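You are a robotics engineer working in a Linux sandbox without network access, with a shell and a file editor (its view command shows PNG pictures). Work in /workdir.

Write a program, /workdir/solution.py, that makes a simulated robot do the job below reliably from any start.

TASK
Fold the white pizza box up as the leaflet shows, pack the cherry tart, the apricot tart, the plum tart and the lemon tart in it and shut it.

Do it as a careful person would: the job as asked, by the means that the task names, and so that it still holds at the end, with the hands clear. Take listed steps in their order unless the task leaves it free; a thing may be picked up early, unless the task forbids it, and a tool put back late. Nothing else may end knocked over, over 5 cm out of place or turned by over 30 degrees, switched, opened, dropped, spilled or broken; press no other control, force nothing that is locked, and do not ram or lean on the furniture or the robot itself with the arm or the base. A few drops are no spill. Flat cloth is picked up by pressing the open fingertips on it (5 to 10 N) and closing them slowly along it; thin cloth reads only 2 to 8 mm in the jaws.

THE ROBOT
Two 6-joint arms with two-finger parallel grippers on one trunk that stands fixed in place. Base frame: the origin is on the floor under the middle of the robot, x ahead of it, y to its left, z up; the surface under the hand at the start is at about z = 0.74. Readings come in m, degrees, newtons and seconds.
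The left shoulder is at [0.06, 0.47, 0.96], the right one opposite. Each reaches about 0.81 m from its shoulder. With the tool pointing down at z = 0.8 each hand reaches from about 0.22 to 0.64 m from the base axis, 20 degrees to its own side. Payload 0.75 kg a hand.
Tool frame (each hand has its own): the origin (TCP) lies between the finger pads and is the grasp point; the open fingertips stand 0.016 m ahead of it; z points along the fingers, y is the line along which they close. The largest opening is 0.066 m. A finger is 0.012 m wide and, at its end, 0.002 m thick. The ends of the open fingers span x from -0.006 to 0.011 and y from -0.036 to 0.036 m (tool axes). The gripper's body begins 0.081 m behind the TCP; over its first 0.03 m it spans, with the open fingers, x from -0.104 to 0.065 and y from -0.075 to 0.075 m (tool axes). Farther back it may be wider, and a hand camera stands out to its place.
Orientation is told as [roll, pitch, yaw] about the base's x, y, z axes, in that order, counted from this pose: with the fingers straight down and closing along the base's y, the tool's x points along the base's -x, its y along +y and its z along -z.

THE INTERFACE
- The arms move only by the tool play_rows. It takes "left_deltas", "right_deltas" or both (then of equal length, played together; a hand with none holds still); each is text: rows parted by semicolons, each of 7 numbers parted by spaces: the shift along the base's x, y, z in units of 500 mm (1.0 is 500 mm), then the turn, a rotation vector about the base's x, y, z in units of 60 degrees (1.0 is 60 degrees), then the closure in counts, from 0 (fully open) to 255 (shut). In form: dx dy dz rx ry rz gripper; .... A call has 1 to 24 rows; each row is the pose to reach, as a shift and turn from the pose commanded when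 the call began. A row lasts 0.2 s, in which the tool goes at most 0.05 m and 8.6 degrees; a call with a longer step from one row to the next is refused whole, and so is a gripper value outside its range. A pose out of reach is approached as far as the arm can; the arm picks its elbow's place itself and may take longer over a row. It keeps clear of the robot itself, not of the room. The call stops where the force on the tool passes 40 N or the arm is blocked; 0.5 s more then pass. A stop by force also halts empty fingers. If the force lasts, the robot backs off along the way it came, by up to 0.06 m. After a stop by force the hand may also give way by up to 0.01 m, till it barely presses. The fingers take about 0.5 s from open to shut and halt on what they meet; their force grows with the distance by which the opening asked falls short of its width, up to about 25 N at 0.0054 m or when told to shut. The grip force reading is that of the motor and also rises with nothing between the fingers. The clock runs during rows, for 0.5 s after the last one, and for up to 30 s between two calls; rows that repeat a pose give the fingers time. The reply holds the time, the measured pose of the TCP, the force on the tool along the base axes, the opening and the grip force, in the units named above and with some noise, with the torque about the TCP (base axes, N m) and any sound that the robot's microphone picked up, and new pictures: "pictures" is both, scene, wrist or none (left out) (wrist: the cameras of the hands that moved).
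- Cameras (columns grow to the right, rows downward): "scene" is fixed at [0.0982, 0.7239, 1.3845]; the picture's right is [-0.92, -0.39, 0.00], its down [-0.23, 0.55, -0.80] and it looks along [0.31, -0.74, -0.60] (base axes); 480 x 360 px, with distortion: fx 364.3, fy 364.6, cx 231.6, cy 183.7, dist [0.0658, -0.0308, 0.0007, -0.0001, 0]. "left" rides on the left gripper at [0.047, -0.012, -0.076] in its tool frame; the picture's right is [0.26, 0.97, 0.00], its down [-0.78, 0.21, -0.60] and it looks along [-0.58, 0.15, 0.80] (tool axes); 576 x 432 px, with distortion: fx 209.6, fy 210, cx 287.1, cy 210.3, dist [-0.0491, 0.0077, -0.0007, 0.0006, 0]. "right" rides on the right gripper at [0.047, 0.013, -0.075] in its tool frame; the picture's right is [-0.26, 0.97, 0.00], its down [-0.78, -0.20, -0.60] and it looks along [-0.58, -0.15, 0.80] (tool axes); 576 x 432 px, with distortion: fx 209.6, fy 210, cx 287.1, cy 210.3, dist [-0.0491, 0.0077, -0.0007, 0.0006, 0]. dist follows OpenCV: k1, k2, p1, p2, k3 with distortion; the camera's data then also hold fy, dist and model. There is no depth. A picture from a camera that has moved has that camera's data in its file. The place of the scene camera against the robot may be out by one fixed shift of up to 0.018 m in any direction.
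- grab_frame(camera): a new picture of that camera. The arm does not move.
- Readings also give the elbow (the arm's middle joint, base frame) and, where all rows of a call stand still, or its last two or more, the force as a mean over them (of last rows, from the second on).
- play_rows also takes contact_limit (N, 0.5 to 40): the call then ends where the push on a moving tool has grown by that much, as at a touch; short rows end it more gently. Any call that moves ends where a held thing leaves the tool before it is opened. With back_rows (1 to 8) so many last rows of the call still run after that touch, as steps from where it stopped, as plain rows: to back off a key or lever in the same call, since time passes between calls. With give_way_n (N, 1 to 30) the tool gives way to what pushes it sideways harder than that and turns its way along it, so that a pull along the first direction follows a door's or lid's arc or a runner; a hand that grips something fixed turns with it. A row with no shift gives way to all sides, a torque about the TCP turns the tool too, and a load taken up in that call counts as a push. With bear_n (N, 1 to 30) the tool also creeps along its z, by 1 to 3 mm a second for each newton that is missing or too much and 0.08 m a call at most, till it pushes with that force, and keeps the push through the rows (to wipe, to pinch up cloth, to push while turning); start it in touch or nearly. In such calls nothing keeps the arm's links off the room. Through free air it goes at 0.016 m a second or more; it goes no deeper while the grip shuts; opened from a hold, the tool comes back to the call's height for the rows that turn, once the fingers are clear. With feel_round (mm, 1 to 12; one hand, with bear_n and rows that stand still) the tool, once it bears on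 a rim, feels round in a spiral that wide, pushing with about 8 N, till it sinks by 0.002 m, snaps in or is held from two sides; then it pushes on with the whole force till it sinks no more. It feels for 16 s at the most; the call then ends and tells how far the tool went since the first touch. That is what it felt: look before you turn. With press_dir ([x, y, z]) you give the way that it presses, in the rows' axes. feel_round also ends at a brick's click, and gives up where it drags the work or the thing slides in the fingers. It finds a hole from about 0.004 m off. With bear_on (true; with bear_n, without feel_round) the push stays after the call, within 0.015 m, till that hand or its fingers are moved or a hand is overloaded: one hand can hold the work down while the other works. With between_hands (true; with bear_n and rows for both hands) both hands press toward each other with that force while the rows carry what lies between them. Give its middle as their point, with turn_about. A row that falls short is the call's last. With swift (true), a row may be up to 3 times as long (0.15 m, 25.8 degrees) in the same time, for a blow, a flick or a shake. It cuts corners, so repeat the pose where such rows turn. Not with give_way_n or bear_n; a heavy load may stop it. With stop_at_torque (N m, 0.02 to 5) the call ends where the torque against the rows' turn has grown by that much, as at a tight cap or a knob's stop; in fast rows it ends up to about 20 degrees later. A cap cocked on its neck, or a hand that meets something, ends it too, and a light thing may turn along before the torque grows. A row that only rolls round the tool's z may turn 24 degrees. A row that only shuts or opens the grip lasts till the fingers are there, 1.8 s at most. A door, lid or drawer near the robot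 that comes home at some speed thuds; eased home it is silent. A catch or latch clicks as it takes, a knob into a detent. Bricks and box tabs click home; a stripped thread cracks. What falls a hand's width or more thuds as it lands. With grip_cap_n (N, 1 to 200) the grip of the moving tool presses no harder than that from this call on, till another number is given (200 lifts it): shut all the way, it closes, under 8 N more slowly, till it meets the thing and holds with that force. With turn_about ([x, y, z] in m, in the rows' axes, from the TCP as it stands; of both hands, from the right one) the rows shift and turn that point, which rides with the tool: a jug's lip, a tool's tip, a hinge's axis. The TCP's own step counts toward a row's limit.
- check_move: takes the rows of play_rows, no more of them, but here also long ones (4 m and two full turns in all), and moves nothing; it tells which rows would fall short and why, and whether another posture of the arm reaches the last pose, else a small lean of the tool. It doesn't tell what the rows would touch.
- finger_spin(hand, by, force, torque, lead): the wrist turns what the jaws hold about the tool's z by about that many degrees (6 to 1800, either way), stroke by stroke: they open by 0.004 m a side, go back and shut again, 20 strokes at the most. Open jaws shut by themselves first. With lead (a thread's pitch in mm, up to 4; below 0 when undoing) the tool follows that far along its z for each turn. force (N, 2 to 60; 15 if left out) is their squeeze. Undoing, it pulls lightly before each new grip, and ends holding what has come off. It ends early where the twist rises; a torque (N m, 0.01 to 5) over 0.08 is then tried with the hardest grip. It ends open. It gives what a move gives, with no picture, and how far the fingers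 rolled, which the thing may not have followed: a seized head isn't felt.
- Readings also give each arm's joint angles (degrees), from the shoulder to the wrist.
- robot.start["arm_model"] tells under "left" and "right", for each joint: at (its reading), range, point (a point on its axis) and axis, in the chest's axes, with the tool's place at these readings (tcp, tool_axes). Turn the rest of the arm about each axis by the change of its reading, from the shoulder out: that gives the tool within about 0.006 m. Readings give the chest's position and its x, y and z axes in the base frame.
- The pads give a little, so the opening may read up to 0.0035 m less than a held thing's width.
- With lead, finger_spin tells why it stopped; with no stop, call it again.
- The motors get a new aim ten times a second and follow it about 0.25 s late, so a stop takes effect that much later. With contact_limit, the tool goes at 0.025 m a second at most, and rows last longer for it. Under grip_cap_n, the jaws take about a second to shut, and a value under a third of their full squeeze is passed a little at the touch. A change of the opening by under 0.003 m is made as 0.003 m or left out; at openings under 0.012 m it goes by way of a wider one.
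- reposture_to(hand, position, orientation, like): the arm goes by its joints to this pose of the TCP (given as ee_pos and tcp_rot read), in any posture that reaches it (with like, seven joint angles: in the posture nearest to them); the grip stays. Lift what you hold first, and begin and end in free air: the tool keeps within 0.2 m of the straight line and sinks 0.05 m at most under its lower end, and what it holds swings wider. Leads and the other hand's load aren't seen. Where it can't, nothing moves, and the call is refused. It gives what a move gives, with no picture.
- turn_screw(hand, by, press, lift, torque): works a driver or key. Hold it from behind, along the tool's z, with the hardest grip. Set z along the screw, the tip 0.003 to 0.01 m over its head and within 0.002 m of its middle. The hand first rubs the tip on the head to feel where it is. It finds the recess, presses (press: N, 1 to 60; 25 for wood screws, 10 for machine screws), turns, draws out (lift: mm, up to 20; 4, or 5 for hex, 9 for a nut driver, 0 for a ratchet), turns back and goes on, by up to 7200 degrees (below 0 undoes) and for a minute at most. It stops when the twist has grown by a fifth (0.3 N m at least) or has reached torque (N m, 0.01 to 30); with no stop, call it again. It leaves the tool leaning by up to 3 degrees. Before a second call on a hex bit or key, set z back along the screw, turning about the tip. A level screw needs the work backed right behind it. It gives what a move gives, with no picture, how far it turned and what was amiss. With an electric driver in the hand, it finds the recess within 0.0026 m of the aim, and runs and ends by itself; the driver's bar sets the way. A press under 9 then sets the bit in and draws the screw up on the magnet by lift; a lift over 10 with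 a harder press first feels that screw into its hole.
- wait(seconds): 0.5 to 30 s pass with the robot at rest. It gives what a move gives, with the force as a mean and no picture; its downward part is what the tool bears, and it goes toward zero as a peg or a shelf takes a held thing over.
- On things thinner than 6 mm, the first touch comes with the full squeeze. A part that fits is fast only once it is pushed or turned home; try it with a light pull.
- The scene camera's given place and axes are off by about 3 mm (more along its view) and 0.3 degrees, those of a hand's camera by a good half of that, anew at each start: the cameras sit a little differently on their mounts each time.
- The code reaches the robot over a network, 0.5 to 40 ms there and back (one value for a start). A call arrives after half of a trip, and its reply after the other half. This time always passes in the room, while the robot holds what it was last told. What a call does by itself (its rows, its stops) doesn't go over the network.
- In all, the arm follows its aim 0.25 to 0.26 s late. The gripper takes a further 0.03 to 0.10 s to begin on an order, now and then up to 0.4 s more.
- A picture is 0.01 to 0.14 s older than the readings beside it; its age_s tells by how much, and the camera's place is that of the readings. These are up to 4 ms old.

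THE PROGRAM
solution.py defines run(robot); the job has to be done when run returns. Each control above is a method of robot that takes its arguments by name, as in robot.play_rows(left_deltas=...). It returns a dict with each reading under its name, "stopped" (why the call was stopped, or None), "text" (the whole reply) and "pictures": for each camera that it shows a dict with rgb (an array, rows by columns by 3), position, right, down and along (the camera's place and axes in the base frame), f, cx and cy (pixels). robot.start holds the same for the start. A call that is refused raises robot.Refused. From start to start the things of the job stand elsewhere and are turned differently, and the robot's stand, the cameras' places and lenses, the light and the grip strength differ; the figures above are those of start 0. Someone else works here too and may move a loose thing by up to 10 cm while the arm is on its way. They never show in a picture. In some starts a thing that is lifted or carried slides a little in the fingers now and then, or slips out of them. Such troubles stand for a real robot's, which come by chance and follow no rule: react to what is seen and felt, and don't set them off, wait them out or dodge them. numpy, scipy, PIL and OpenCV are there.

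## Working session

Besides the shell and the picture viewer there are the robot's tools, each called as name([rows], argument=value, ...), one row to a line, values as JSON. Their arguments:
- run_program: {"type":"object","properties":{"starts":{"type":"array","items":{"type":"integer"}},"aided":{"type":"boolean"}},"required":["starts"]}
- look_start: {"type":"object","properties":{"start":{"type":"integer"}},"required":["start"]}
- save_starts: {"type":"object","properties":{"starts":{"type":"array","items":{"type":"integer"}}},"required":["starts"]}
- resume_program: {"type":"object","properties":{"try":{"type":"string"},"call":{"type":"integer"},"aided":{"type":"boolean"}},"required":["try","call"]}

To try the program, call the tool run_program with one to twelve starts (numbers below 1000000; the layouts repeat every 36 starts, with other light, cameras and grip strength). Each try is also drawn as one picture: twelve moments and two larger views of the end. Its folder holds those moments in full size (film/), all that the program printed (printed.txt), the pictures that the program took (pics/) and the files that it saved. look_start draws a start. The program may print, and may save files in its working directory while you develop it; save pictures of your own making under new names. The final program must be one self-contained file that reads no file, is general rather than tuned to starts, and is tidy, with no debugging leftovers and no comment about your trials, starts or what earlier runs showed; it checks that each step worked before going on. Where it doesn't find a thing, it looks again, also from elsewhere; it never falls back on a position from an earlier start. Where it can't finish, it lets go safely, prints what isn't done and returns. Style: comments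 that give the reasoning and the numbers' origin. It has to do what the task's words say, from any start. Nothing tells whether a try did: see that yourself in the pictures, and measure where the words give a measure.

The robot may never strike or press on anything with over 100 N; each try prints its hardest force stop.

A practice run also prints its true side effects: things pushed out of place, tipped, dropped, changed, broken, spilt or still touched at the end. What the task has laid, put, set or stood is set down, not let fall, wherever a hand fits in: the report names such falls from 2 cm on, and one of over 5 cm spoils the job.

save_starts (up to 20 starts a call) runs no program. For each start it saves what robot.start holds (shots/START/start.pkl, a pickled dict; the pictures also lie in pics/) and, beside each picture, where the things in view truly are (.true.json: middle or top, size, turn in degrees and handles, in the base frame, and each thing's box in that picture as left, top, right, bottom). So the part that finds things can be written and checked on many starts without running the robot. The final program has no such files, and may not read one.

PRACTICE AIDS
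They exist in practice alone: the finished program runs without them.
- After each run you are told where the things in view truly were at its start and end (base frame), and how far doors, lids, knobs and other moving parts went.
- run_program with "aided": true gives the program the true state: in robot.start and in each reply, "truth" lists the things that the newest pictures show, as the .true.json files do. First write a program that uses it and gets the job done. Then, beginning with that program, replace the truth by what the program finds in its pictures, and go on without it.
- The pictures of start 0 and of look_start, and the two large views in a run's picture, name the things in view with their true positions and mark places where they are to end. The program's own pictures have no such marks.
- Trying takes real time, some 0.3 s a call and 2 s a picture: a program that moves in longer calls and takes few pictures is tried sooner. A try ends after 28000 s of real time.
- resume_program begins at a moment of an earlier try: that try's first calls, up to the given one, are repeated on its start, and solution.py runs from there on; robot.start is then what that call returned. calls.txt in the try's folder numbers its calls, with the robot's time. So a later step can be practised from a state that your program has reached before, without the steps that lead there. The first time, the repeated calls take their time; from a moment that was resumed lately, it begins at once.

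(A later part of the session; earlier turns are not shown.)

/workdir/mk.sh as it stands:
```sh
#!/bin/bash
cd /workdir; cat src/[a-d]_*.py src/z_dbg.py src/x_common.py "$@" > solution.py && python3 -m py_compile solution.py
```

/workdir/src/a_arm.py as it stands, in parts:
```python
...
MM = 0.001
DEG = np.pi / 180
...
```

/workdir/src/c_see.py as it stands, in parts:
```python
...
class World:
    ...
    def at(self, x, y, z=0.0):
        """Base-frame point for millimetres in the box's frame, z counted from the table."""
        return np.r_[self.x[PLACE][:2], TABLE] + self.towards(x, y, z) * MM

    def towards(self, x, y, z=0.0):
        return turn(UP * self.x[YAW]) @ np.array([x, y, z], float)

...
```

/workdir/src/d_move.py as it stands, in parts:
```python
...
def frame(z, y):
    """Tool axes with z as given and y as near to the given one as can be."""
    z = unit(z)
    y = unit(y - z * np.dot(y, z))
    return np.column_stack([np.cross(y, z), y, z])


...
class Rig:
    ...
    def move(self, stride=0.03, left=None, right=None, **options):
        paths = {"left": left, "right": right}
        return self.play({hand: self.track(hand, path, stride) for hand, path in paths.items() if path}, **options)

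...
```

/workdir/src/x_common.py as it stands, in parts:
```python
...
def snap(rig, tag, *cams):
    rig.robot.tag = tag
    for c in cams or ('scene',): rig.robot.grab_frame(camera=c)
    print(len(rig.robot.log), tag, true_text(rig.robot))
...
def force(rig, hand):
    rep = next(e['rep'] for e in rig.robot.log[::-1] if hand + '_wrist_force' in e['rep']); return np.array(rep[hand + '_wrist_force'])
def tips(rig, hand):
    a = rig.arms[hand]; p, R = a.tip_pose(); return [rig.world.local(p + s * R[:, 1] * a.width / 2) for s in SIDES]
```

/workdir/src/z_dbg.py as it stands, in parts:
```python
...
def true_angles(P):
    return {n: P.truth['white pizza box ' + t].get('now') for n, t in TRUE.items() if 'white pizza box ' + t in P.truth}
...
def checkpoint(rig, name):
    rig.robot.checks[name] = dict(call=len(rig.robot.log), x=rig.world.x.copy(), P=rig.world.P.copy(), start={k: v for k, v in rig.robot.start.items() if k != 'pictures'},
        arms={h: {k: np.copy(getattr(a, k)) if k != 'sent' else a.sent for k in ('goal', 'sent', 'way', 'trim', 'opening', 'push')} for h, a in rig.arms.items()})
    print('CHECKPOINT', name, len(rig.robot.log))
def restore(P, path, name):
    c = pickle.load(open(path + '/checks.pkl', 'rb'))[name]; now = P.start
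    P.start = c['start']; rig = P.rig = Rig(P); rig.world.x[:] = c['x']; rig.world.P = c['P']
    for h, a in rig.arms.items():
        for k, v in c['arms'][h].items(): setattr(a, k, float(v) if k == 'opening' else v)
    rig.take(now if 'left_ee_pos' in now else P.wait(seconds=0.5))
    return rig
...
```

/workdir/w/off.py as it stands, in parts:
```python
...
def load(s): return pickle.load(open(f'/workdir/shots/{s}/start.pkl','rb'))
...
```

```bash
cd /workdir; cat src/c_see.py src/z_dbg.py src/x_common.py src/e16.py
```

```text
# ---------------------------------------------------------------------------------------------
# Seeing. One Kalman filter holds the errors of both arms and of the scene camera, the place of
# the box and the angle of each fold. Every picture corrects it by the card's edges.

def block(xs, ys, zs):
    return np.array([(x, y, z) for x in xs for y in ys for z in zs]) * MM


def finger_corners(width, s):
    """Corners of a finger in the tool frame: a wedge that thickens toward its root."""
    w = width / 2 / MM
    levels = [((-0.5, 9.5), (0, 2.5), 16), ((-12, 25), (2, 21), -36), ((-17, 32), (3, 25), -49), ((-19, 27), (4, 26), -68)]
    return np.vstack([block(xs, [s * (w + y) for y in ys], [z]) for xs, ys, z in levels])


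def arm_solids(arm):
    """Corner points of convex solids that cover an arm: fingers first."""
    p, R, _, points = arm.true_pose(arm.q)
    hand = [finger_corners(arm.width, s) for s in SIDES] + [
        block((-35, 35), (-70, 70), (-70, -125)), block((-110, 65), (-25, 25), (-75, -135)),
        block((-35, 35), (-35, 35), (-125, -225))]
    cube = block((-45, 45), (-45, 45), (-45, 45))
    links = [np.vstack([points[a] + cube, points[b] + cube]) for a, b in ((0, 1), (1, 2), (2, 4))]
    return [solid @ R.T + p for solid in hand] + links


class View:
    """One picture with its lens; the camera's pose comes from the filter."""

    def __init__(self, name, picture, arm=None):
        self.name, self.picture, self.arm = name, picture, arm
        self.rgb = picture["rgb"]
        self.shade = np.log(cv2.GaussianBlur(self.rgb.mean(2).astype(np.float32), (0, 0), 0.7) + 12)
        self.focal = np.array([picture["f"], picture.get("fy", picture["f"])])
        self.centre = np.array([picture["cx"], picture["cy"]])
        self.dist = np.array(picture.get("dist", np.zeros(5)), float)
        axes = Rotation.from_matrix(np.column_stack([picture[k] for k in ("right", "down", "along")])).as_matrix()
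        self.told = np.array(picture["position"], float), axes
        self.eye, self.axes = self.told
        self.slack = np.zeros(6)        # play in the joints, for this picture alone
        if arm:
            self.q, (p, R) = arm.q.copy(), arm.reading
            self.mount = R.T @ (self.eye - p), R.T @ axes

    def project(self, points):
        """Pixels of points, and whether each lies before the camera and in the picture."""
        local = (points - self.eye) @ self.axes
        xy = local[:, :2] / np.maximum(local[:, 2:], 0.004)
        r2 = (xy ** 2).sum(1, keepdims=True)
        k1, k2, p1, p2, k3 = self.dist
        r = np.minimum(r2, 3.5 if self.arm else 1.0)    # the lens model holds only so far out
        cross = 2 * xy[:, :1] * xy[:, 1:]
        tangential = (r2 == r) * (cross * [p1, p2] + (r + 2 * xy ** 2) * [p2, p1])
        pixels = (xy * (1 + r * (k1 + r * (k2 + r * k3))) + tangential) * self.focal + self.centre
        inside = (pixels > 3).all(1) & (pixels < np.array(self.shade.shape[::-1]) - 4).all(1)
        return pixels, inside & (local[:, 2] > 0.02)

    def rays(self, pixels):
        K = np.array([[self.focal[0], 0, self.centre[0]], [0, self.focal[1], self.centre[1]], [0, 0, 1]])
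        xy = cv2.undistortPointsIter(np.array(pixels, float).reshape(-1, 1, 2), K, self.dist,
                                     None, None, (cv2.TERM_CRITERIA_COUNT, 20, 0)).reshape(-1, 2)
        return np.column_stack([xy, np.ones(len(xy))]) @ self.axes.T

    def on_level(self, pixels, z):
        rays = self.rays(pixels)
        return self.eye + rays * ((z - self.eye[2]) / np.minimum(rays[:, 2], -1e-3))[:, None]

    def hide(self, solids):
        """Mark the pixels behind these solids as unusable."""
        mask = np.zeros(self.shade.shape, np.uint8)
        for corners in solids:
            depth = (corners - self.eye) @ self.axes[:, 2] - 0.005
            a, b = np.nonzero((depth[:, None] > 0) & (depth[None] <= 0))
            cuts = corners[a] + (corners[b] - corners[a]) * (depth[a] / (depth[a] - depth[b]))[:, None]
            front = np.vstack([corners[depth > 0], cuts])
            if len(front) > 2:
                # straight edges bend in the lens, so points between the corners count too
                between = np.vstack([(front[:, None] * t + front[None] * (1 - t)).reshape(-1, 3) for t in (0.25, 0.5)])
                pixels = np.clip(self.project(between)[0], -20000, 20000)
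                cv2.fillConvexPoly(mask, cv2.convexHull(pixels.astype(np.int32)), 1)
        if self.arm:
            mask[int(0.8 * len(mask)):] = 1             # the finger rail
        self.hidden = cv2.dilate(mask, np.ones((11, 11) if self.arm else (5, 5), np.uint8))

    def across(self, points, along):
        """Pixels, image normals, and pixels per metre across lines through these points."""
        pixels, seen = self.project(points)
        slopes = np.stack([(self.project(points + 1e-4 * e)[0] - pixels) / 1e-4 for e in np.eye(3)], 2)
        tangent = np.einsum("nij,nj->ni", slopes, along)
        normal = tangent[:, ::-1] * [1, -1] / (np.linalg.norm(tangent, axis=1)[:, None] + 1e-9)
        return pixels, seen, normal, np.einsum("ni,nij->nj", normal, slopes), np.linalg.norm(tangent, axis=1)

    def profiles(self, pixels, normal, half):
        """Brightness (log) across lines in half-pixel steps, and where it may be used."""
        steps = np.arange(-half, half + 0.1, 0.5)
        rows, cols = (pixels[:, i:i + 1] + normal[:, i:i + 1] * steps for i in (1, 0))
        shade = sum(map_coordinates(self.shade, [rows + d * normal[:, :1], cols - d * normal[:, 1:]],
                                    order=1, mode="nearest") for d in (-2, 0, 2)) / 3
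        return steps, shade, map_coordinates(self.hidden, [rows, cols], order=0, cval=1) == 0


def peak(steps, score, strength):
    """Place of each row's highest score, refined on the parabola through its strength."""
    k = np.clip(score.argmax(1), 1, len(steps) - 2)
    a, b, c = (strength[np.arange(len(k)), k + d] for d in (-1, 0, 1))
    bend = np.minimum(a - 2 * b + c, -1e-9)
    found = (score[np.arange(len(k)), k] > 0) & (b >= a) & (b >= c)
    return steps[k] + np.clip(0.25 * (a - c) / bend, -0.25, 0.25), b, found


ARM_STATE = {"left": slice(0, 24), "right": slice(24, 48)}
SCENE, PLACE, TILT, FOLDS = slice(48, 54), slice(54, 57), slice(57, 60), slice(60, 60 + len(NAMES))
SIZE = FOLDS.stop
YAW = TILT.start + 2


class World:
    def __init__(self, start):
        self.x = np.zeros(SIZE)
        self.x[PLACE.start + 2] = TABLE + CARD / 2
        self.P = np.diag(np.r_[ARM_SPREAD, ARM_SPREAD, [10 * MM] * 3, [0.3 * DEG] * 3, 0.02, 0.02, 0.3 * MM,
                               0.05 * DEG, 0.05 * DEG, 3 * DEG, [0.2 * DEG] * len(NAMES)] ** 2)
        self.arms = {hand: Arm(hand, start, self.x[ARM_STATE[hand]]) for hand in HANDS}

    # ---- the box as now believed

    def box_axes(self):
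        return turn(np.r_[self.x[TILT][:2], 0]) @ turn(UP * self.x[YAW])

    def at(self, x, y, z=0.0):
        """Base-frame point for millimetres in the box's frame, z counted from the table."""
        return np.r_[self.x[PLACE][:2], TABLE] + self.towards(x, y, z) * MM

    def towards(self, x, y, z=0.0):
        return turn(UP * self.x[YAW]) @ np.array([x, y, z], float)

    def local(self, point):
        return turn(UP * self.x[YAW]).T @ (point - self.at(0, 0)) / MM

    def angle(self, name):
        return self.x[FOLDS][NAMES.index(name)] / DEG

    def doubt(self, name):
        k = FOLDS.start + NAMES.index(name)
        return np.sqrt(self.P[k, k]) / DEG

    def frames(self, **angles):
        folds = self.x[FOLDS].copy()
        for name, angle in angles.items():
            folds[NAMES.index(name)] = angle * DEG
        return panel_frames(self.box_axes(), self.x[PLACE], folds)

    def reset(self, k, value, spread):
        self.x[k] = value
        self.P[k, :] = self.P[:, k] = 0
        self.P[k, k] = spread ** 2

    def expect(self, name, angle, spread):
        self.reset(FOLDS.start + NAMES.index(name), angle * DEG, spread * DEG)

    def loosen(self, shift, yaw, fold=0.0):
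        """Allow for the box having slid (mm, degrees) and for its raised folds having crept."""
        for k, spread in ((PLACE.start, shift * MM), (PLACE.start + 1, shift * MM), (YAW, yaw * DEG)):
            self.P[k, k] += spread ** 2
        for k in range(FOLDS.start, SIZE):
            self.P[k, k] += (fold * DEG) ** 2 * (abs(self.x[k]) > 3 * DEG)

    # ---- cameras

    def view(self, name, picture):
        view = View(name, picture, self.arms.get(name))
        self.aim(view)
        solids = {hand: arm_solids(arm) for hand, arm in self.arms.items()}
        view.hide([s for hand in HANDS for s in (solids[hand][:2] + solids[hand][5:7] if hand == name else solids[hand])])
        return view

    def aim(self, view):
        """Set the view's true pose; return how its shift and turn follow the state and the slack."""
        by_state, by_slack = np.zeros((6, SIZE)), np.zeros((6, 6))
        if view.arm is None:
            view.eye, view.axes = view.told[0] + self.x[SCENE][:3], turn(self.x[SCENE][3:]) @ view.told[1]
            by_state[:, SCENE] = np.eye(6)
            return by_state, by_slack
        arm, e = view.arm, view.arm.errors
        p, R, axes, points = arm.true_pose(view.q, view.slack)
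        view.eye, view.axes = p + R @ (view.mount[0] + e[EYE_SHIFT]), R @ turn(e[EYE_TURN]) @ view.mount[1]
        by_slack = np.vstack([np.cross(axes, view.eye - points).T, axes.T])
        J = by_state[:, ARM_STATE[arm.name]]
        J[:, ZERO], J[:, FLEX] = by_slack, by_slack * levers(p, R, axes, points)
        J[:3, FOOT_SHIFT], J[:3, EYE_SHIFT], J[3:, EYE_TURN] = np.eye(3), R, R
        J[:, FOOT_TURN] = np.vstack([-skew(view.eye - points[0]), np.eye(3)])
        return by_state, by_slack

    # ---- measuring

    def marks_in(self, view, frames, chosen=slice(None)):
        """The marks that this view should show, and what each should look like."""
        panel, kind = MARK_PANEL[chosen], MARK_KIND[chosen]
        Rs, ts = (np.array([frames[name][i] for name in NAMES]) for i in (0, 1))
        R = Rs[panel]
        points = np.einsum("nij,nj->ni", R, MARK_POINT[chosen]) + ts[panel]
        out, face = np.einsum("nij,nj->ni", R, MARK_OUT[chosen]), R[:, :, 2]
        _, seen, normal, slope, stretch = view.across(points, np.cross(face, out))
        scale = np.linalg.norm(slope, axis=1) + 1e-9
        facing = (slope * out).sum(1) / scale
        normal, slope = (v * np.where(facing < 0, -1, 1)[:, None] for v in (normal, slope))
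        distance = np.linalg.norm(points - view.eye, axis=1)
        seen &= (np.abs(facing) > 0.08) & (first_hit(frames, view.eye, points)[1] > distance - 4 * MM)
        # the outline of thick card is the edge of whichever face lies farther out in the picture
        rim = points + face * (np.sign((slope * face).sum(1)) * CARD / 2)[:, None]
        beyond = slope / scale[:, None] ** 2
        behind = first_hit(frames, view.eye, rim + 1.5 * beyond)[0]
        clear = (behind < 0) & (first_hit(frames, view.eye, rim + 5 * beyond)[0] < 0)
        level = (behind >= 0) & (np.abs((Rs[behind, :, 2] * face).sum(1)) > 0.97)
        line = (kind == SLOT) | (kind == HINGE) & level
        step = (behind >= 0) & ~level & ~line
        nearer = points + face * (np.sign(((view.eye - points) * face).sum(1)) * CARD / 2)[:, None]
        points = np.where((line | step & (kind == HINGE))[:, None], nearer, rim)
        pixels = view.project(points)[0]
        # marks that crowd in the picture repeat one another
        weight = np.minimum(1.0, stretch * 5.5 * MM / 7)
        keep = seen & (clear & ~line | line | step)
        marks = dict(panel=panel, kind=kind, points=points, pixels=pixels, normal=normal, slope=slope,
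                     clear=clear & ~line, line=line, weight=weight)
        return {key: value[keep] for key, value in marks.items()}

    def strengths(self, view, marks, half):
        """How much each place across the marks looks as it should; 1 is the least that counts."""
        steps, shade, usable = view.profiles(marks["pixels"], marks["normal"], half + 4)
        fall = -2 * gaussian_filter1d(shade, 1.5, axis=1, order=1)
        dip = gaussian_filter1d(shade - shade.mean(1, keepdims=True), 5, axis=1, order=2, truncate=5) * 25
        slot, clear, line = (m[:, None] for m in (marks["kind"] == SLOT, marks["clear"], marks["line"]))
        # card is over twice as bright as the table; folds and creases differ by a few per cent
        strength = np.where(clear, fall / 0.06, np.where(line, dip / np.where(slot, 0.05, 0.008), np.abs(fall) / 0.012))
        strength[~clear & ~slot & (np.abs(gaussian_filter1d(np.abs(fall), 4, axis=1)) > 0.07)] = 0
        return steps[8:-8], strength[:, 8:-8] * usable[:, 8:-8], usable[:, 8:-8]

    def jacobian(self, view, frames, marks):
        """Change of each mark's place across its line with the state and the view's slack."""
        points, slope = marks["points"], marks["slope"]
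        by_state, by_slack = self.aim(view)
        by_camera = -np.hstack([slope, np.cross(points - view.eye, slope)])
        H = by_camera @ by_state
        H[:, PLACE], H[:, TILT] = slope, np.cross(points - self.x[PLACE], slope)
        for k, name in enumerate(NAMES[1:], 1):
            (R, t), (_, point, axis, _) = frames[name], PANELS[name]
            H[:, FOLDS.start + k] = MOVED_BY[marks["panel"], k] * (np.cross(points - R @ point - t, slope) @ (R @ axis))
        return H, by_camera @ by_slack

    def update(self, views, play=0.3):
        """Fit the state to the views; play is the joints' expected slack in degrees.

        Returns the share of the card's outline against the table that was found in place.
        """
        n = SIZE + 6 * len(views)
        prior = np.zeros((n, n))
        prior[:SIZE, :SIZE], prior[SIZE:, SIZE:] = self.P, np.eye(n - SIZE) * (play * DEG) ** 2
        start, inverse = np.r_[self.x, np.zeros(n - SIZE)], np.linalg.inv(prior)
        state, settled = start.copy(), 0
        # the search band starts as wide as the doubt and narrows to the sharpness of an edge
        for narrow in (1, 0.8, 0.6, 0.45, 0.3, 0.2, 0.12, 0.06, 0, 0):
            frames, information, pull, tally = self.frames(), inverse.copy(), inverse @ (start - state), np.zeros(2)
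            for i, view in enumerate(views):
                self.aim(view)
                marks = self.marks_in(view, frames)
                if not len(marks["panel"]):
                    continue
                H = np.zeros((len(marks["panel"]), n))
                H[:, :SIZE], H[:, SIZE + 6 * i:SIZE + 6 * i + 6] = self.jacobian(view, frames, marks)
                band = 1.2 + narrow * np.minimum(np.sqrt(((H @ prior) * H).sum(1)), 16)
                steps, strength, usable = self.strengths(view, marks, np.ceil(2.5 * band.max()))
                near = np.exp(-0.5 * (steps / (1.5 * band[:, None])) ** 2) * (np.abs(steps) < 2.5 * band[:, None])
                offset, found, ok = peak(steps, np.sqrt(np.maximum(strength, 0)) * (strength > 1) * near, strength)
                sure = marks["clear"] | (marks["kind"] == SLOT)
                ok &= sure | (band < 4)                 # faint lines are mistaken from afar
                noise = np.where(sure, 1.0, 2.5) * np.maximum(1, band / 2)
                weight = ok * marks["weight"] / noise ** 2 / (1 + (offset / band) ** 2) ** 2
                information += (H * weight[:, None]).T @ H
                pull += H.T @ (weight * offset)
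                counted = marks["clear"] * usable[:, len(steps) // 2] * marks["weight"]
                tally += (counted * ok * (np.abs(offset) < 1.5)).sum(), counted.sum()
            state += np.linalg.solve(information, pull)
            self.x[:] = state[:SIZE]
            for i, view in enumerate(views):
                view.slack = state[SIZE + 6 * i:SIZE + 6 * i + 6].copy()
        self.P = np.linalg.inv(information)[:SIZE, :SIZE]
        for view in views:
            self.aim(view)
        return tally[0] / max(tally[1], 10)


# ======== development only ========
import sys, pickle, time, traceback, os
np.set_printoptions(precision=1, suppress=True, linewidth=220)
class Proxy:
    def __init__(s, robot):
        s._r = robot; s.start = robot.start; s.Refused = robot.Refused; s.log = []; s.tag = ''; s.truth = {}; s.rig = None
        s.seen(robot.start)
    def seen(s, rep):
        s.fresh = set()
        for t in rep.get('truth') or []:
            s.truth[t['name']] = t; s.fresh.add(t['name'])
    def __getattr__(s, name):
        def call(**kw):
            try: rep = getattr(s._r, name)(**kw)
            except Exception as e:
                s.log.append({'name': name, 'args': kw, 'rep': {}, 'refused': str(e), 'tag': s.tag}); print('REFUSED', name, str(e)[:300]); raise
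            s.log.append({'name': name, 'args': kw, 'rep': rep, 'tag': s.tag})
            if s.rig: s.log[-1]['state'] = dict(x=s.rig.world.x.copy(), arms={h: dict(goal=a.goal.copy(), way=a.way.copy(), trim=a.trim.copy(), sent=a.sent) for h, a in s.rig.arms.items()})
            if rep.get('pictures'): s.seen(rep)
            if rep.get('stopped'): print(len(s.log), 'STOPPED', rep['stopped'])
            for line in rep.get('text', '').split('\n'):
                if 'sound' in line.lower() or 'heard' in line.lower() or 'reach' in line or 'short' in line: print(len(s.log), 'TEXT', line[:300])
            return rep
        return call
TRUE = {'front': 'front wall', 'top': 'wall top', 'inner': 'inner wall', 'back': 'back wall', 'lid': 'lid', 'flap': 'lid flap'}
for _s, _n in (('+', 'right'), ('-', 'left')):
    TRUE.update({'side' + _s: _n + ' side', 'front ear' + _s: _n + ' front ear', 'back ear' + _s: _n + ' back ear', 'wing' + _s: _n + ' lid wing'})
def true_angles(P):
    return {n: P.truth['white pizza box ' + t].get('now') for n, t in TRUE.items() if 'white pizza box ' + t in P.truth}
def true_text(P):
    b = P.truth.get('white pizza box')
    if not b: return ''
    return 'box(%.1f %.1f %.1f y%.1f t%.1f) ' % (*np.array(b['centre']) * 1e3, b['yaw'], b.get('tilt', 0)) + ' '.join(
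        '%s%s=%.1f' % ('' if 'white pizza box ' + TRUE[n] in P.fresh else '?', n.replace('front ear', 'fe').replace('back ear', 'be'), a) for n, a in true_angles(P).items() if abs(a) >= 0.25)
def show(rig, hand, tag=''):
    a, W = rig.arms[hand], rig.world
    rep = next(e['rep'] for e in rig.robot.log[::-1] if hand + '_wrist_force' in e['rep'])
    print(len(rig.robot.log), tag, hand[0], 'tip', W.local(a.tip_pose()[0]), 'lag', W.local(a.tip_pose()[0]) - W.local(a.tip_pose(a.goal)[0]), 'F', np.array(rep[hand + '_wrist_force']), 'w%.1f' % (a.width * 1e3), 'q', np.round(a.q / DEG))
def adopt_truth(rig, pose=False):
    P, W = rig.robot, rig.world
    for n, a in true_angles(P).items():
        if 'white pizza box ' + TRUE[n] in P.fresh: W.expect(n, a, 1.0)
    if pose:
        b = P.truth['white pizza box']; W.x[PLACE][:2] = b['centre'][:2]; W.x[YAW] = b['yaw'] * DEG
def checkpoint(rig, name):
    rig.robot.checks[name] = dict(call=len(rig.robot.log), x=rig.world.x.copy(), P=rig.world.P.copy(), start={k: v for k, v in rig.robot.start.items() if k != 'pictures'},
        arms={h: {k: np.copy(getattr(a, k)) if k != 'sent' else a.sent for k in ('goal', 'sent', 'way', 'trim', 'opening', 'push')} for h, a in rig.arms.items()})
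    print('CHECKPOINT', name, len(rig.robot.log))
def restore(P, path, name):
    c = pickle.load(open(path + '/checks.pkl', 'rb'))[name]; now = P.start
    P.start = c['start']; rig = P.rig = Rig(P); rig.world.x[:] = c['x']; rig.world.P = c['P']
    for h, a in rig.arms.items():
        for k, v in c['arms'][h].items(): setattr(a, k, float(v) if k == 'opening' else v)
    rig.take(now if 'left_ee_pos' in now else P.wait(seconds=0.5))
    return rig
def run(robot):
    sys.stdout = open('out.txt', 'w', buffering=1)
    P = Proxy(robot); P.checks = {}
    try: experiment(P)
    except Exception: print(traceback.format_exc())
    finally:
        pickle.dump({'start': robot.start, 'log': P.log}, open('log.pkl', 'wb')); pickle.dump(P.checks, open('checks.pkl', 'wb'))

def lean(W, dx, dy, yaxis):
    """tool axes: z leaning toward box x by dx deg and y by dy deg"""
    return frame(W.towards(np.tan(dx * DEG), np.tan(dy * DEG), -1), W.towards(*yaxis))
def jumpto(rig, hand, tip, R):
    a = rig.arms[hand]; q, miss = a.joints_for(tip, R, a.q); assert miss < 1e-3, miss
    rig.jump(hand, q)
def finger(point, R, s, w):
    return point - R[:, 1] * s * w / 2, R, w
def calibrate(rig):
    W, P = rig.world, rig.robot
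    adopt_truth(rig, True)
    print('q0', W.update([W.view(n, P.start['pictures'][n]) for n in ('scene', 'left', 'right')]))
    jumpto(rig, 'left', W.at(-20, 300, 200), lean(W, 0, -20, (1, 0, 0)))
    jumpto(rig, 'right', W.at(-20, -220, 200), lean(W, 0, 20, (-1, 0, 0)))
    print(rig.look('scene', 'left', 'right')[0])
    rig.move(left=[(W.at(-20, 200, 100), lean(W, 0, -35, (1, 0, 0)))], right=[(W.at(-40, -150, 100), lean(W, 10, 20, (-1, 0, 0)))])
    for h in HANDS: show(rig, h); rig.learn(h)
    print(rig.look('left', 'right')[0])
def snap(rig, tag, *cams):
    rig.robot.tag = tag
    for c in cams or ('scene',): rig.robot.grab_frame(camera=c)
    print(len(rig.robot.log), tag, true_text(rig.robot))
def panel_pose(W, name, x, y, zdir, ysign, **angles):
    """tip at flat-blank point (x,y) of a panel, tool z along flat direction zdir, closing along the panel normal"""
    R, t = W.frames(**angles)[name]
    return R @ np.array([x, y, 0]) * MM + t, frame(R @ np.r_[zdir, 0], R[:, 2] * ysign)
def force(rig, hand):
    rep = next(e['rep'] for e in rig.robot.log[::-1] if hand + '_wrist_force' in e['rep']); return np.array(rep[hand + '_wrist_force'])
def tips(rig, hand):
    a = rig.arms[hand]; p, R = a.tip_pose(); return [rig.world.local(p + s * R[:, 1] * a.width / 2) for s in SIDES]
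def experiment(P):
    rig = restore(P, '/workdir/runs/026_start8', 'touch'); W = rig.world; a = rig.arms['right']
    s, y = 1, -60
    def pose(tilt, x, z, w, ask, N=0, Pl=0):   # x, z: inner fingertip
        R = frame(W.towards(s * np.sin(tilt * DEG), 0, -np.cos(tilt * DEG)), W.towards(-1, 0, 0)); out = -s * R[:, 1]
        return W.at(s * x, y, z) + out * w * MM / 2, R, ask * MM, W.towards(-s * Pl, 0, -N)
    def relook(z):
        rig.move(stride=.01, right=[pose(-2, 76, z + 20, 66, 66), pose(-2, 76, z, 66, 66)]); rig.learn('right'); W.loosen(6, 2); snap(rig, 'look', 'right'); adopt_truth(rig); print('q', rig.look('right')[0], W.x[PLACE] * 1e3)
    N = 22
    rig.move(stride=.004, right=[pose(-2.6, 80, 14, 66, 66), pose(-2.6, 86.5, 14, 56, 56), pose(-2.6, 86.5, 14, 56, 56)])
    rig.move(stride=.004, right=[pose(-2.6, 86.5, 3, 56, 56)]); z = tips(rig, 'right')[1][2]
    rig.move(stride=.004, right=[pose(-2.6, 86.5, z, 56, 56, N)]); print(tips(rig, 'right'))
    rig.move(grip_cap_n=8, right=[pose(-2.6, 86.5, z, 56, 0, N)] * 6); print(tips(rig, 'right'), P.log[-1]['rep']['right_finger_force']); snap(rig, 'pinch', 'right')
    for tilt, cap in ((5, 8), (10, 13), (15, 18), (20, 22), (27, 200), (35, 200), (45, 200), (55, 200)):
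        x = tips(rig, 'right')[1][0]
        rig.move(stride=.005, grip_cap_n=cap, right=[pose(tilt, x, z, a.width / MM, 0, N)]); print(tilt, tips(rig, 'right'), a.width, P.log[-1]['rep']['right_finger_force'], force(rig, 'right')); snap(rig, f't{tilt}', 'right')
        if a.width < .03: return
    w = a.width / MM
    rig.move(stride=.005, right=[pose(25, x, z, w, 0, N), pose(25, x, z, w, 0, 0)]); snap(rig, 'back', 'right')
    rig.move(grip_cap_n=200, right=[pose(25, x, z + 5, w, 66), pose(25, x, 45, 66, 66)]); snap(rig, 'released', 'right')
    checkpoint(rig, 'half')
    relook(40)
    rig.move(stride=.005, right=[pose(0, 82, 3, 66, 66)]); z = tips(rig, 'right')[1][2]; N = 10
    rig.move(stride=.004, right=[pose(0, 82, z, 66, 66, N)]); print(tips(rig, 'right'))
    for w in (54, 45, 36, 27, 18, 9, 0):
        rig.move(stride=.002, right=[pose((54 - w) / 5, 88, z, w + 3, w, N)]); print(w, tips(rig, 'right'), a.width, P.log[-1]['rep']['right_finger_force'], force(rig, 'right')); snap(rig, f'w{w}', 'right')
    checkpoint(rig, 'deep')
    for tilt in (25, 40, 50, 55, 60, 64):
        rig.move(stride=.005, right=[pose(tilt, 88, z, 3, 0, N)]); show(rig, 'right', tilt); snap(rig, f't{tilt}', 'right')
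    rig.move(stride=.008, right=[pose(0, 88, z, 3, 0, N), pose(0, 88, z, 3, 30), pose(0, 76, 60, 30, 30)]); snap(rig, 'released', 'right')
    checkpoint(rig, 'done')
```

View /workdir/start0/pics/000_scene.png

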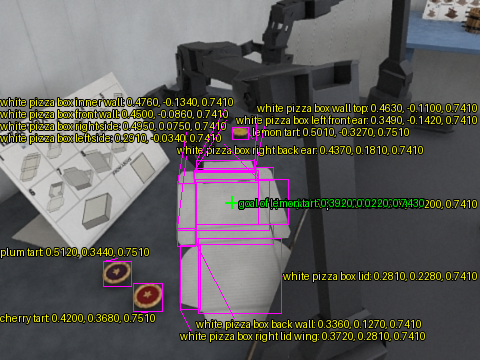

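```bash
cd /workdir; python3 - <<'E'
import json,glob
f=glob.glob('shots/8/**/*scene*.true.json',recursive=True)
print(f)
d=json.load(open(f[0]))
for t in (d if isinstance(d,list) else d.get('things',d)):
    print(json.dumps(t)[:420])
E
ls runs/030_start8; cat runs/030_start8/out.txt; cat runs/027_start8/out.txt; cat src/e14.py
```

```text
['shots/8/pics/000_scene.true.json']
{"name": "white pizza box", "centre": [0.41, -0.125, 0.741], "size": [0.183, 0.193, 0.003], "yaw": -2.0, "tilt": 0, "foot_top_z": [0.74, 0.743], "box": [210, 150, 270, 188]}
{"name": "cherry tart", "centre": [0.361, 0.388, 0.751], "size": [0.056, 0.056, 0.022], "yaw": -47.0, "tilt": 0, "foot_top_z": [0.74, 0.762], "box": [247, 297, 275, 326]}
{"name": "white pizza box inside", "top": [0.41, -0.123, 0.743], "size": [0.156, 0.156], "yaw": -2.0}
{"name": "apricot tart", "centre": [0.45, -0.415, 0.751], "size": [0.056, 0.056, 0.022], "yaw": 57.0, "tilt": 0, "foot_top_z": [0.74, 0.762], "box": [225, 116, 239, 127]}
{"name": "plum tart", "centre": [0.538, 0.393, 0.751], "size": [0.056, 0.056, 0.022], "yaw": 169.0, "tilt": 0, "foot_top_z": [0.74, 0.762], "box": [161, 296, 189, 325]}
{"name": "lemon tart", "centre": [0.56, -0.455, 0.751], "size": [0.056, 0.056, 0.022], "yaw": -56.0, "tilt": 0, "foot_top_z": [0.74, 0.762], "box": [198, 111, 212, 121]}
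{"name": "white pizza box inner wall", "centre": [0.403, -0.3, 0.741], "handles": [[0.402, -0.316, 0.741]], "moves": "turns", "axis": [-1.0, 0.04, 0.0], "pivot": [0.404, -0.276, 0.741], "now": 0.0, "shut_open": [90.0, 0.0], "box": [219, 135, 267, 144]}
{"name": "white pizza box wall top", "centre": [0.404, -0.273, 0.741], "moves": "turns", "axis": [-1.0, 0.04, 0.0], "pivot": [0.404, -0.27, 0.741], "now": -0.0, "shut_open": [90.0, 0.0], "box": [219, 142, 267, 145]}
{"name": "white pizza box front wall", "centre": [0.405, -0.246, 0.741], "moves": "turns", "axis": [-1.0, 0.04, 0.0], "pivot": [0.406, -0.222, 0.741], "now": -0.0, "shut_open": [90.0, 0.0], "box": [216, 142, 269, 152]}
{"name": "white pizza box right front ear", "centre": [0.52, -0.252, 0.741], "handles": [[0.515, -0.274, 0.741]], "moves": "turns", "axis": [-1.0, 0.04, 0.0], "pivot": [0.522, -0.223, 0.741], "now": -0.0, "shut_open": [90.0, 0.0], "box": [204, 141, 217, 150]}
{"name": "white pizza box left front ear", "centre": [0.289, -0.243, 0.741], "handles": [[0.298, -0.266, 0.741]], "moves": "turns", "axis": [-1.0, 0.04, 0.0], "pivot": [0.29, -0.214, 0.741], "now": -0.0, "shut_open": [90.0, 0.0], "box": [269, 143, 282, 153]}
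{"name": "white pizza box left back ear", "centre": [0.299, -0.001, 0.741], "handles": [[0.309, 0.02, 0.741]], "moves": "turns", "axis": [1.0, -0.04, 0.0], "pivot": [0.297, -0.027, 0.741], "now": 0.0, "shut_open": [90.0, 0.0], "box": [270, 187, 285, 200]}
{"name": "white pizza box left lid wing", "centre": [0.313, 0.118, 0.741], "handles": [[0.3, 0.13, 0.741]], "moves": "turns", "axis": [0.04, 1.0, 0.0], "pivot": [0.331, 0.114, 0.741], "now": 0.0, "shut_open": [90.0, 0.0], "box": [268, 199, 284, 245]}
{"name": "white pizza box back wall", "centre": [0.414, -0.004, 0.741], "moves": "turns", "axis": [1.0, -0.04, 0.0], "pivot": [0.413, -0.028, 0.741], "now": -0.0, "shut_open": [90.0, 0.0], "box": [208, 185, 270, 198]}
{"name": "white pizza box lid", "centre": [0.418, 0.111, 0.741], "moves": "turns", "axis": [1.0, -0.04, 0.0], "pivot": [0.415, 0.019, 0.741], "now": 0.0, "shut_open": [90.0, 0.0], "box": [200, 195, 269, 246]}
{"name": "white pizza box right side", "centre": [0.525, -0.129, 0.741], "moves": "turns", "axis": [-0.04, -1.0, 0.0], "pivot": [0.501, -0.128, 0.741], "now": 0.0, "shut_open": [90.0, 0.0], "box": [194, 150, 216, 185]}
calls.txt
checks.pkl
film
film.png
log.pkl
out.txt
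pics
printed.txt
solution.py
[array([142.4, -60.1,   3.3]), array([ 86. , -60.3,   5.8])]
[array([141.2, -60.2,   3.2]), array([ 89.1, -60.3,   5.6])] 4.9
5 pinch box(410.0 -126.0 741.0 y-2.0 t0.0) 
5 [array([126.7, -60.1,   8.1]), array([ 89.9, -60.2,   5.6])] 0.0369 4.1 [-3.8 -0.2 23.8]
7 t5 box(411.0 -126.0 741.0 y-2.0 t0.0) 
10 [array([107.8, -59. ,   8.4]), array([ 93.7, -59. ,   6.1])] 0.0143 2.6 [-4.8 -0.9 22.7]
9 t10 box(414.0 -126.0 742.0 y-2.0 t0.0) 
1 down r tip [109.2 -60.    4.4] lag [ 0.3 -0.  -0.3] F [ 1.3  0.  18.3] w66.0 q [ 34.  54.  63.  -4.  64. -56.]
[array([142.2, -60. ,   3.2]), array([ 76.3, -60.1,   5.6])]
3 pinch r tip [108.9 -59.8   4.3] lag [-0.1  0.2 -0.5] F [17.  10.8 21.7] w59.8 q [ 34.  54.  63.  -3.  64. -56.]
[array([138.8, -59.7,   3.2]), array([ 79. , -59.8,   5.3])] 15.3
4 pinch box(410.0 -125.0 741.0 y-2.0 t0.0) 
4 [array([138.1, -59.7,   9.6]), array([ 78.8, -59.7,   5.7])] 0.0595 14.6 [ 7.6  4.2 18.8]
6 t4 box(410.0 -125.0 741.0 y-2.0 t0.0) side+=7.7
9 [array([137.1, -59.7,  15.2]), array([ 78.6, -59.7,   6.1])] 0.0592 15.7 [-2.3 -3.2 17.9]
8 t9 box(410.0 -125.0 741.0 y-2.0 t0.0) side+=14.0
14 [array([115. , -59.7,  13. ]), array([ 83.8, -59.8,   6. ])] 0.0319 1.8 [-11.1  -4.6  20.6]
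10 t14 box(412.0 -125.0 741.0 y-2.0 t0.0) side+=3.3
19 [array([ 87.4, -59.3,   6.1]), array([ 87.4, -59.3,   6.1])] 0.0 24.5 [-6.6 -2.9 16.4]
12 t19 box(416.0 -125.0 741.0 y-2.0 t0.0) side+=3.3
CHECKPOINT up 12
def experiment(P):
    rig = restore(P, '/workdir/runs/026_start8', 'touch'); W = rig.world; a = rig.arms['right']
    s, y = 1, -60
    def pose(tilt, x, z, w, ask, N=0):   # x, z: inner fingertip
        R = lean(W, s * tilt, 0, (-1, 0, 0)); out = -s * R[:, 1]
        return W.at(s * x, y, z) + out * w * MM / 2, R, ask * MM, -UP * N
    cap, N = 17, 22
    z = tips(rig, 'right')[1][2]
    rig.move(stride=.004, right=[pose(-2.2, 76, z, 66, 66, N)]); show(rig, 'right', 'down'); print(tips(rig, 'right'))
    rig.move(grip_cap_n=7, right=[pose(-2.2, 76, z, 66, 0, N)] * 8)
    rig.move(grip_cap_n=cap, right=[pose(-2.2, 76, z, 66, 0, N)] * 4); show(rig, 'right', 'pinch'); print(tips(rig, 'right'), P.log[-1]['rep']['right_finger_force']); snap(rig, 'pinch', 'right')
    x = tips(rig, 'right')[1][0]
    for tilt in (4, 9, 14, 19, 25, 32, 40):
        rig.move(stride=.003, right=[pose(tilt, x, z, a.width / MM, 0, N)]); print(tilt, tips(rig, 'right'), a.width, P.log[-1]['rep']['right_finger_force'], force(rig, 'right')); snap(rig, f't{tilt}', 'right')
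        if a.width < .03: break
    checkpoint(rig, 'up')
```

```bash
cd /workdir
cat > src/e17.py <<'E'
def experiment(P):
    rig = restore(P, '/workdir/runs/026_start8', 'touch'); W = rig.world; a = rig.arms['right']
    s, y, L, X = 1, -60, 48, 91.5
    z0 = tips(rig, 'right')[1][2]
    def pose(tilt, d, w, ask, N=0, dz=0):   # d: inner fingertip from the hinge
        R = frame(W.towards(s * np.sin(tilt * DEG), 0, -np.cos(tilt * DEG)), W.towards(-1, 0, 0)); out = -s * R[:, 1]
        return W.at(s * (X - d), y, z0 + dz) + out * w * MM / 2, R, ask * MM, W.towards(0, 0, -N)
    def geo(th, d, h):
        t = th * DEG; ex, ez = d + L * np.cos(t) + 1.4 * np.sin(t), -1.4 + L * np.sin(t) - 1.4 * np.cos(t)
        al = np.arctan2(ez, ex) - np.arcsin(h / np.hypot(ex, ez))
        return al / DEG, ex * np.cos(al) + ez * np.sin(al) - h * 0.087
    def rep(tag):
        print(tag, tips(rig, 'right'), 'w%.1f' % (a.width / MM), P.log[-1]['rep']['right_finger_force'], force(rig, 'right')); snap(rig, tag, 'right')
    N = 22
    rig.move(stride=.004, right=[pose(-2.4, 15, 66, 66, N)])
    rig.move(right=[pose(-2.4, 15, 66, 63, N), pose(-2.4, 13, 61, 60, N), pose(-2.4, 12.5, 60, 57, N), pose(-2.4, 12.5, 60, 57, N)]); rep('pinch')
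    rest, d = 0, 12.5
    for goal, d1 in ((26, 9), (50, 4), (75, 2)):
        h = L * np.sin(rest * DEG)
        path = []
        for t in np.linspace(0, 1, 9)[1:]:
            dd = d + (d1 - d) * t; al, w = geo(rest + (goal - rest) * t, dd, h)
            path.append(pose(al, dd, w, w - 3.3, N))
        rig.move(stride=.006, right=path); rep(f'to {goal} al {al:.0f} w {w:.1f}')
        if a.width / MM < w - 5: break
        got = true_angles(P)['side+']; rest = max(0, .63 * got - 10)
        al, w = geo(rest, d1, h)
        rig.move(stride=.006, right=[pose(al, d1, w, w - 3.3, N)]); rep('back')
        d = d1; h = L * np.sin(rest * DEG); w = geo(rest, d, h)[1]
        rig.move(stride=.006, right=[pose(al, d1, w + 3, w + 5, N), pose(al, d1, w + 5, w + 5, N), pose(-2.4, d1, w + 5, w + 5, N)]); rep('open')
        rig.move(stride=.006, right=[pose(-2.4, d1, w + 2, w + 1, N), pose(-2.4, d1, w, w - 3.3, N), pose(-2.4, d1, w, w - 3.3, N)]); rep('pinch')
    checkpoint(rig, 'end')
E
./mk.sh src/e17.py
```

```text
(no output)
```

resume_program(try="026_start8", call=13, aided=true)

```text
start 8: the program ran to its end; ended at 21 s after 6 calls; force stops 1, the hardest at 40 N; side effects: tart box right side is still touched; picture: runs/031_start8/film.png
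truly, at the start (base frame, m): white pizza box middle [0.41, -0.125, 0.741], turned -2.0 degrees; cherry tart middle [0.361, 0.388, 0.751], turned -47.0 degrees; white pizza box inside top [0.41, -0.123, 0.743], turned -2.0 degrees; apricot tart middle [0.45, -0.415, 0.751], turned 57.0 degrees; plum tart middle [0.538, 0.393, 0.751], turned 169.0 degrees; lemon tart middle [0.56, -0.455, 0.751], turned -56.0 degrees; white pizza box inner wall middle [0.403, -0.3, 0.741], turned to 0.0 degrees (shut 90.0, open 0.0); white pizza box wall top middle [0.404, -0.273, 0.741], turned to -0.0 degrees (shut 90.0, open 0.0); white pizza box front wall middle [0.405, -0.246, 0.741], turned to -0.0 degrees (shut 90.0, open 0.0); white pizza box right front ear middle [0.52, -0.252, 0.741], turned to -0.0 degrees (shut 90.0, open 0.0); white pizza box left front ear middle [0.289, -0.243, 0.741], turned to -0.0 degrees (shut 90.0, open 0.0); white pizza box left back ear middle [0.299, -0.001, 0.741], turned to 0.0 degrees (shut 90.0, open 0.0); white pizza box left lid wing middle [0.313, 0.118, 0.741], turned to 0.0 degrees (shut 90.0, open 0.0); white pizza box back wall middle [0.414, -0.004, 0.741], turned to -0.0 degrees (shut 90.0, open 0.0); white pizza box lid middle [0.418, 0.111, 0.741], turned to 0.0 degrees (shut 90.0, open 0.0); white pizza box right side middle [0.525, -0.129, 0.741], turned to 0.0 degrees (shut 90.0, open 0.0)
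truly, at the end (base frame, m): white pizza box middle [0.41, -0.125, 0.742], turned -2.0 degrees; cherry tart middle [0.361, 0.388, 0.751], turned -47.0 degrees; white pizza box inside top [0.41, -0.123, 0.743], turned -2.0 degrees; apricot tart middle [0.45, -0.415, 0.751], turned 57.0 degrees; plum tart middle [0.538, 0.393, 0.751], turned 169.0 degrees; lemon tart middle [0.56, -0.455, 0.751], turned -56.0 degrees; white pizza box right side middle [0.526, -0.129, 0.741], turned to -0.1 degrees (shut 90.0, open 0.0); white pizza box right front ear middle [0.521, -0.251, 0.742], turned to 1.3 degrees (shut 90.0, open 0.0); white pizza box front wall middle [0.406, -0.245, 0.742], turned to 0.2 degrees (shut 90.0, open 0.0); white pizza box wall top middle [0.405, -0.273, 0.742], turned to -0.0 degrees (shut 90.0, open 0.0); white pizza box lid flap middle [0.423, 0.222, 0.742], turned to 0.0 degrees (shut 90.0, open 0.0); white pizza box inner wall middle [0.404, -0.3, 0.742], turned to -0.0 degrees (shut 90.0, open 0.0); white pizza box right back ear middle [0.53, -0.009, 0.742], turned to 0.1 degrees (shut 90.0, open 0.0); white pizza box lid middle [0.419, 0.111, 0.742], turned to 0.0 degrees (shut 90.0, open 0.0); white pizza box left lid wing middle [0.314, 0.119, 0.742], turned to -0.0 degrees (shut 90.0, open 0.0); white pizza box back wall middle [0.415, -0.004, 0.742], turned to -0.1 degrees (shut 90.0, open 0.0)
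truly, parts that move: white pizza box inner wall turns from 90 (shut) to 0 (open) degrees: 0 at the start, 0 to 0 on the way, -0 at the end; white pizza box wall top turns from 90 (shut) to 0 (open) degrees: -0 at the start, -0 to -0 on the way, -0 at the end; white pizza box front wall turns from 90 (shut) to 0 (open) degrees: -0 at the start, -0 to 0.2 on the way, 0.2 at the end; white pizza box right front ear turns from 90 (shut) to 0 (open) degrees: -0 at the start, -0 to 1.3 on the way, 1.3 at the end; white pizza box left front ear turns from 90 (shut) to 0 (open) degrees: -0 at the start, -0 to -0 on the way, -0 at the end; white pizza box left back ear turns from 90 (shut) to 0 (open) degrees: 0 at the start, 0 to 0 on the way, 0 at the end; white pizza box left lid wing turns from 90 (shut) to 0 (open) degrees: 0 at the start, 0 to 0 on the way, -0 at the end; white pizza box back wall turns from 90 (shut) to 0 (open) degrees: -0 at the start, -0.1 to -0 on the way, -0.1 at the end
```

```bash
cd /workdir; d=$(ls -d runs/*|tail -1); echo $d; cat $d/out.txt
```

```text
runs/031_start8
pinch [array([139.6, -59.2,   3.3]), array([ 80.8, -59.3,   5.7])] w58.9 6.5 [ 5.5  3.9 17.4]
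3 pinch box(411.0 -125.0 741.0 y-2.0 t0.0) 
to 26 al 19 w 55.9 [array([131.3, -59.8,  23. ]), array([ 82. , -59.3,   6.2])] w52.1 0.1 [-6.7 -5.3 21.7]
5 to 26 al 19 w 55.9 box(410.0 -125.0 741.0 y-2.0 t0.0) side+=1.9
6 STOPPED stopped in row 8 (right hand): the force on the tool passed its limit at 40 N (the readings are from after the stop); the commanded pose is now the measured one
Traceback (most recent call last):
  File "solution.py", line 743, in run
    try: experiment(P)
         ~~~~~~~~~~^^^
  File "solution.py", line 805, in experiment
    rig.move(stride=.006, right=[pose(al, d1, w, w - 3.3, N)]); rep('back')
    ~~~~~~~~^^^^^^^^^^^^^^^^^^^^^^^^^^^^^^^^^^^^^^^^^^^^^^^^^^
  File "solution.py", line 671, in move
    return self.play({hand: self.track(hand, path, stride) for hand, path in paths.items() if path}, **options)
           ~~~~~~~~~^^^^^^^^^^^^^^^^^^^^^^^^^^^^^^^^^^^^^^^^^^^^^^^^^^^^^^^^^^^^^^^^^^^^^^^^^^^^^^^^^^^^^^^^^^^
  File "solution.py", line 649, in play
    raise Halted(reply["stopped"] or "out of reach")
<run_path>.Halted: stopped in row 8 (right hand): the force on the tool passed its limit at 40 N (the readings are from after the stop); the commanded pose is now the measured one
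```

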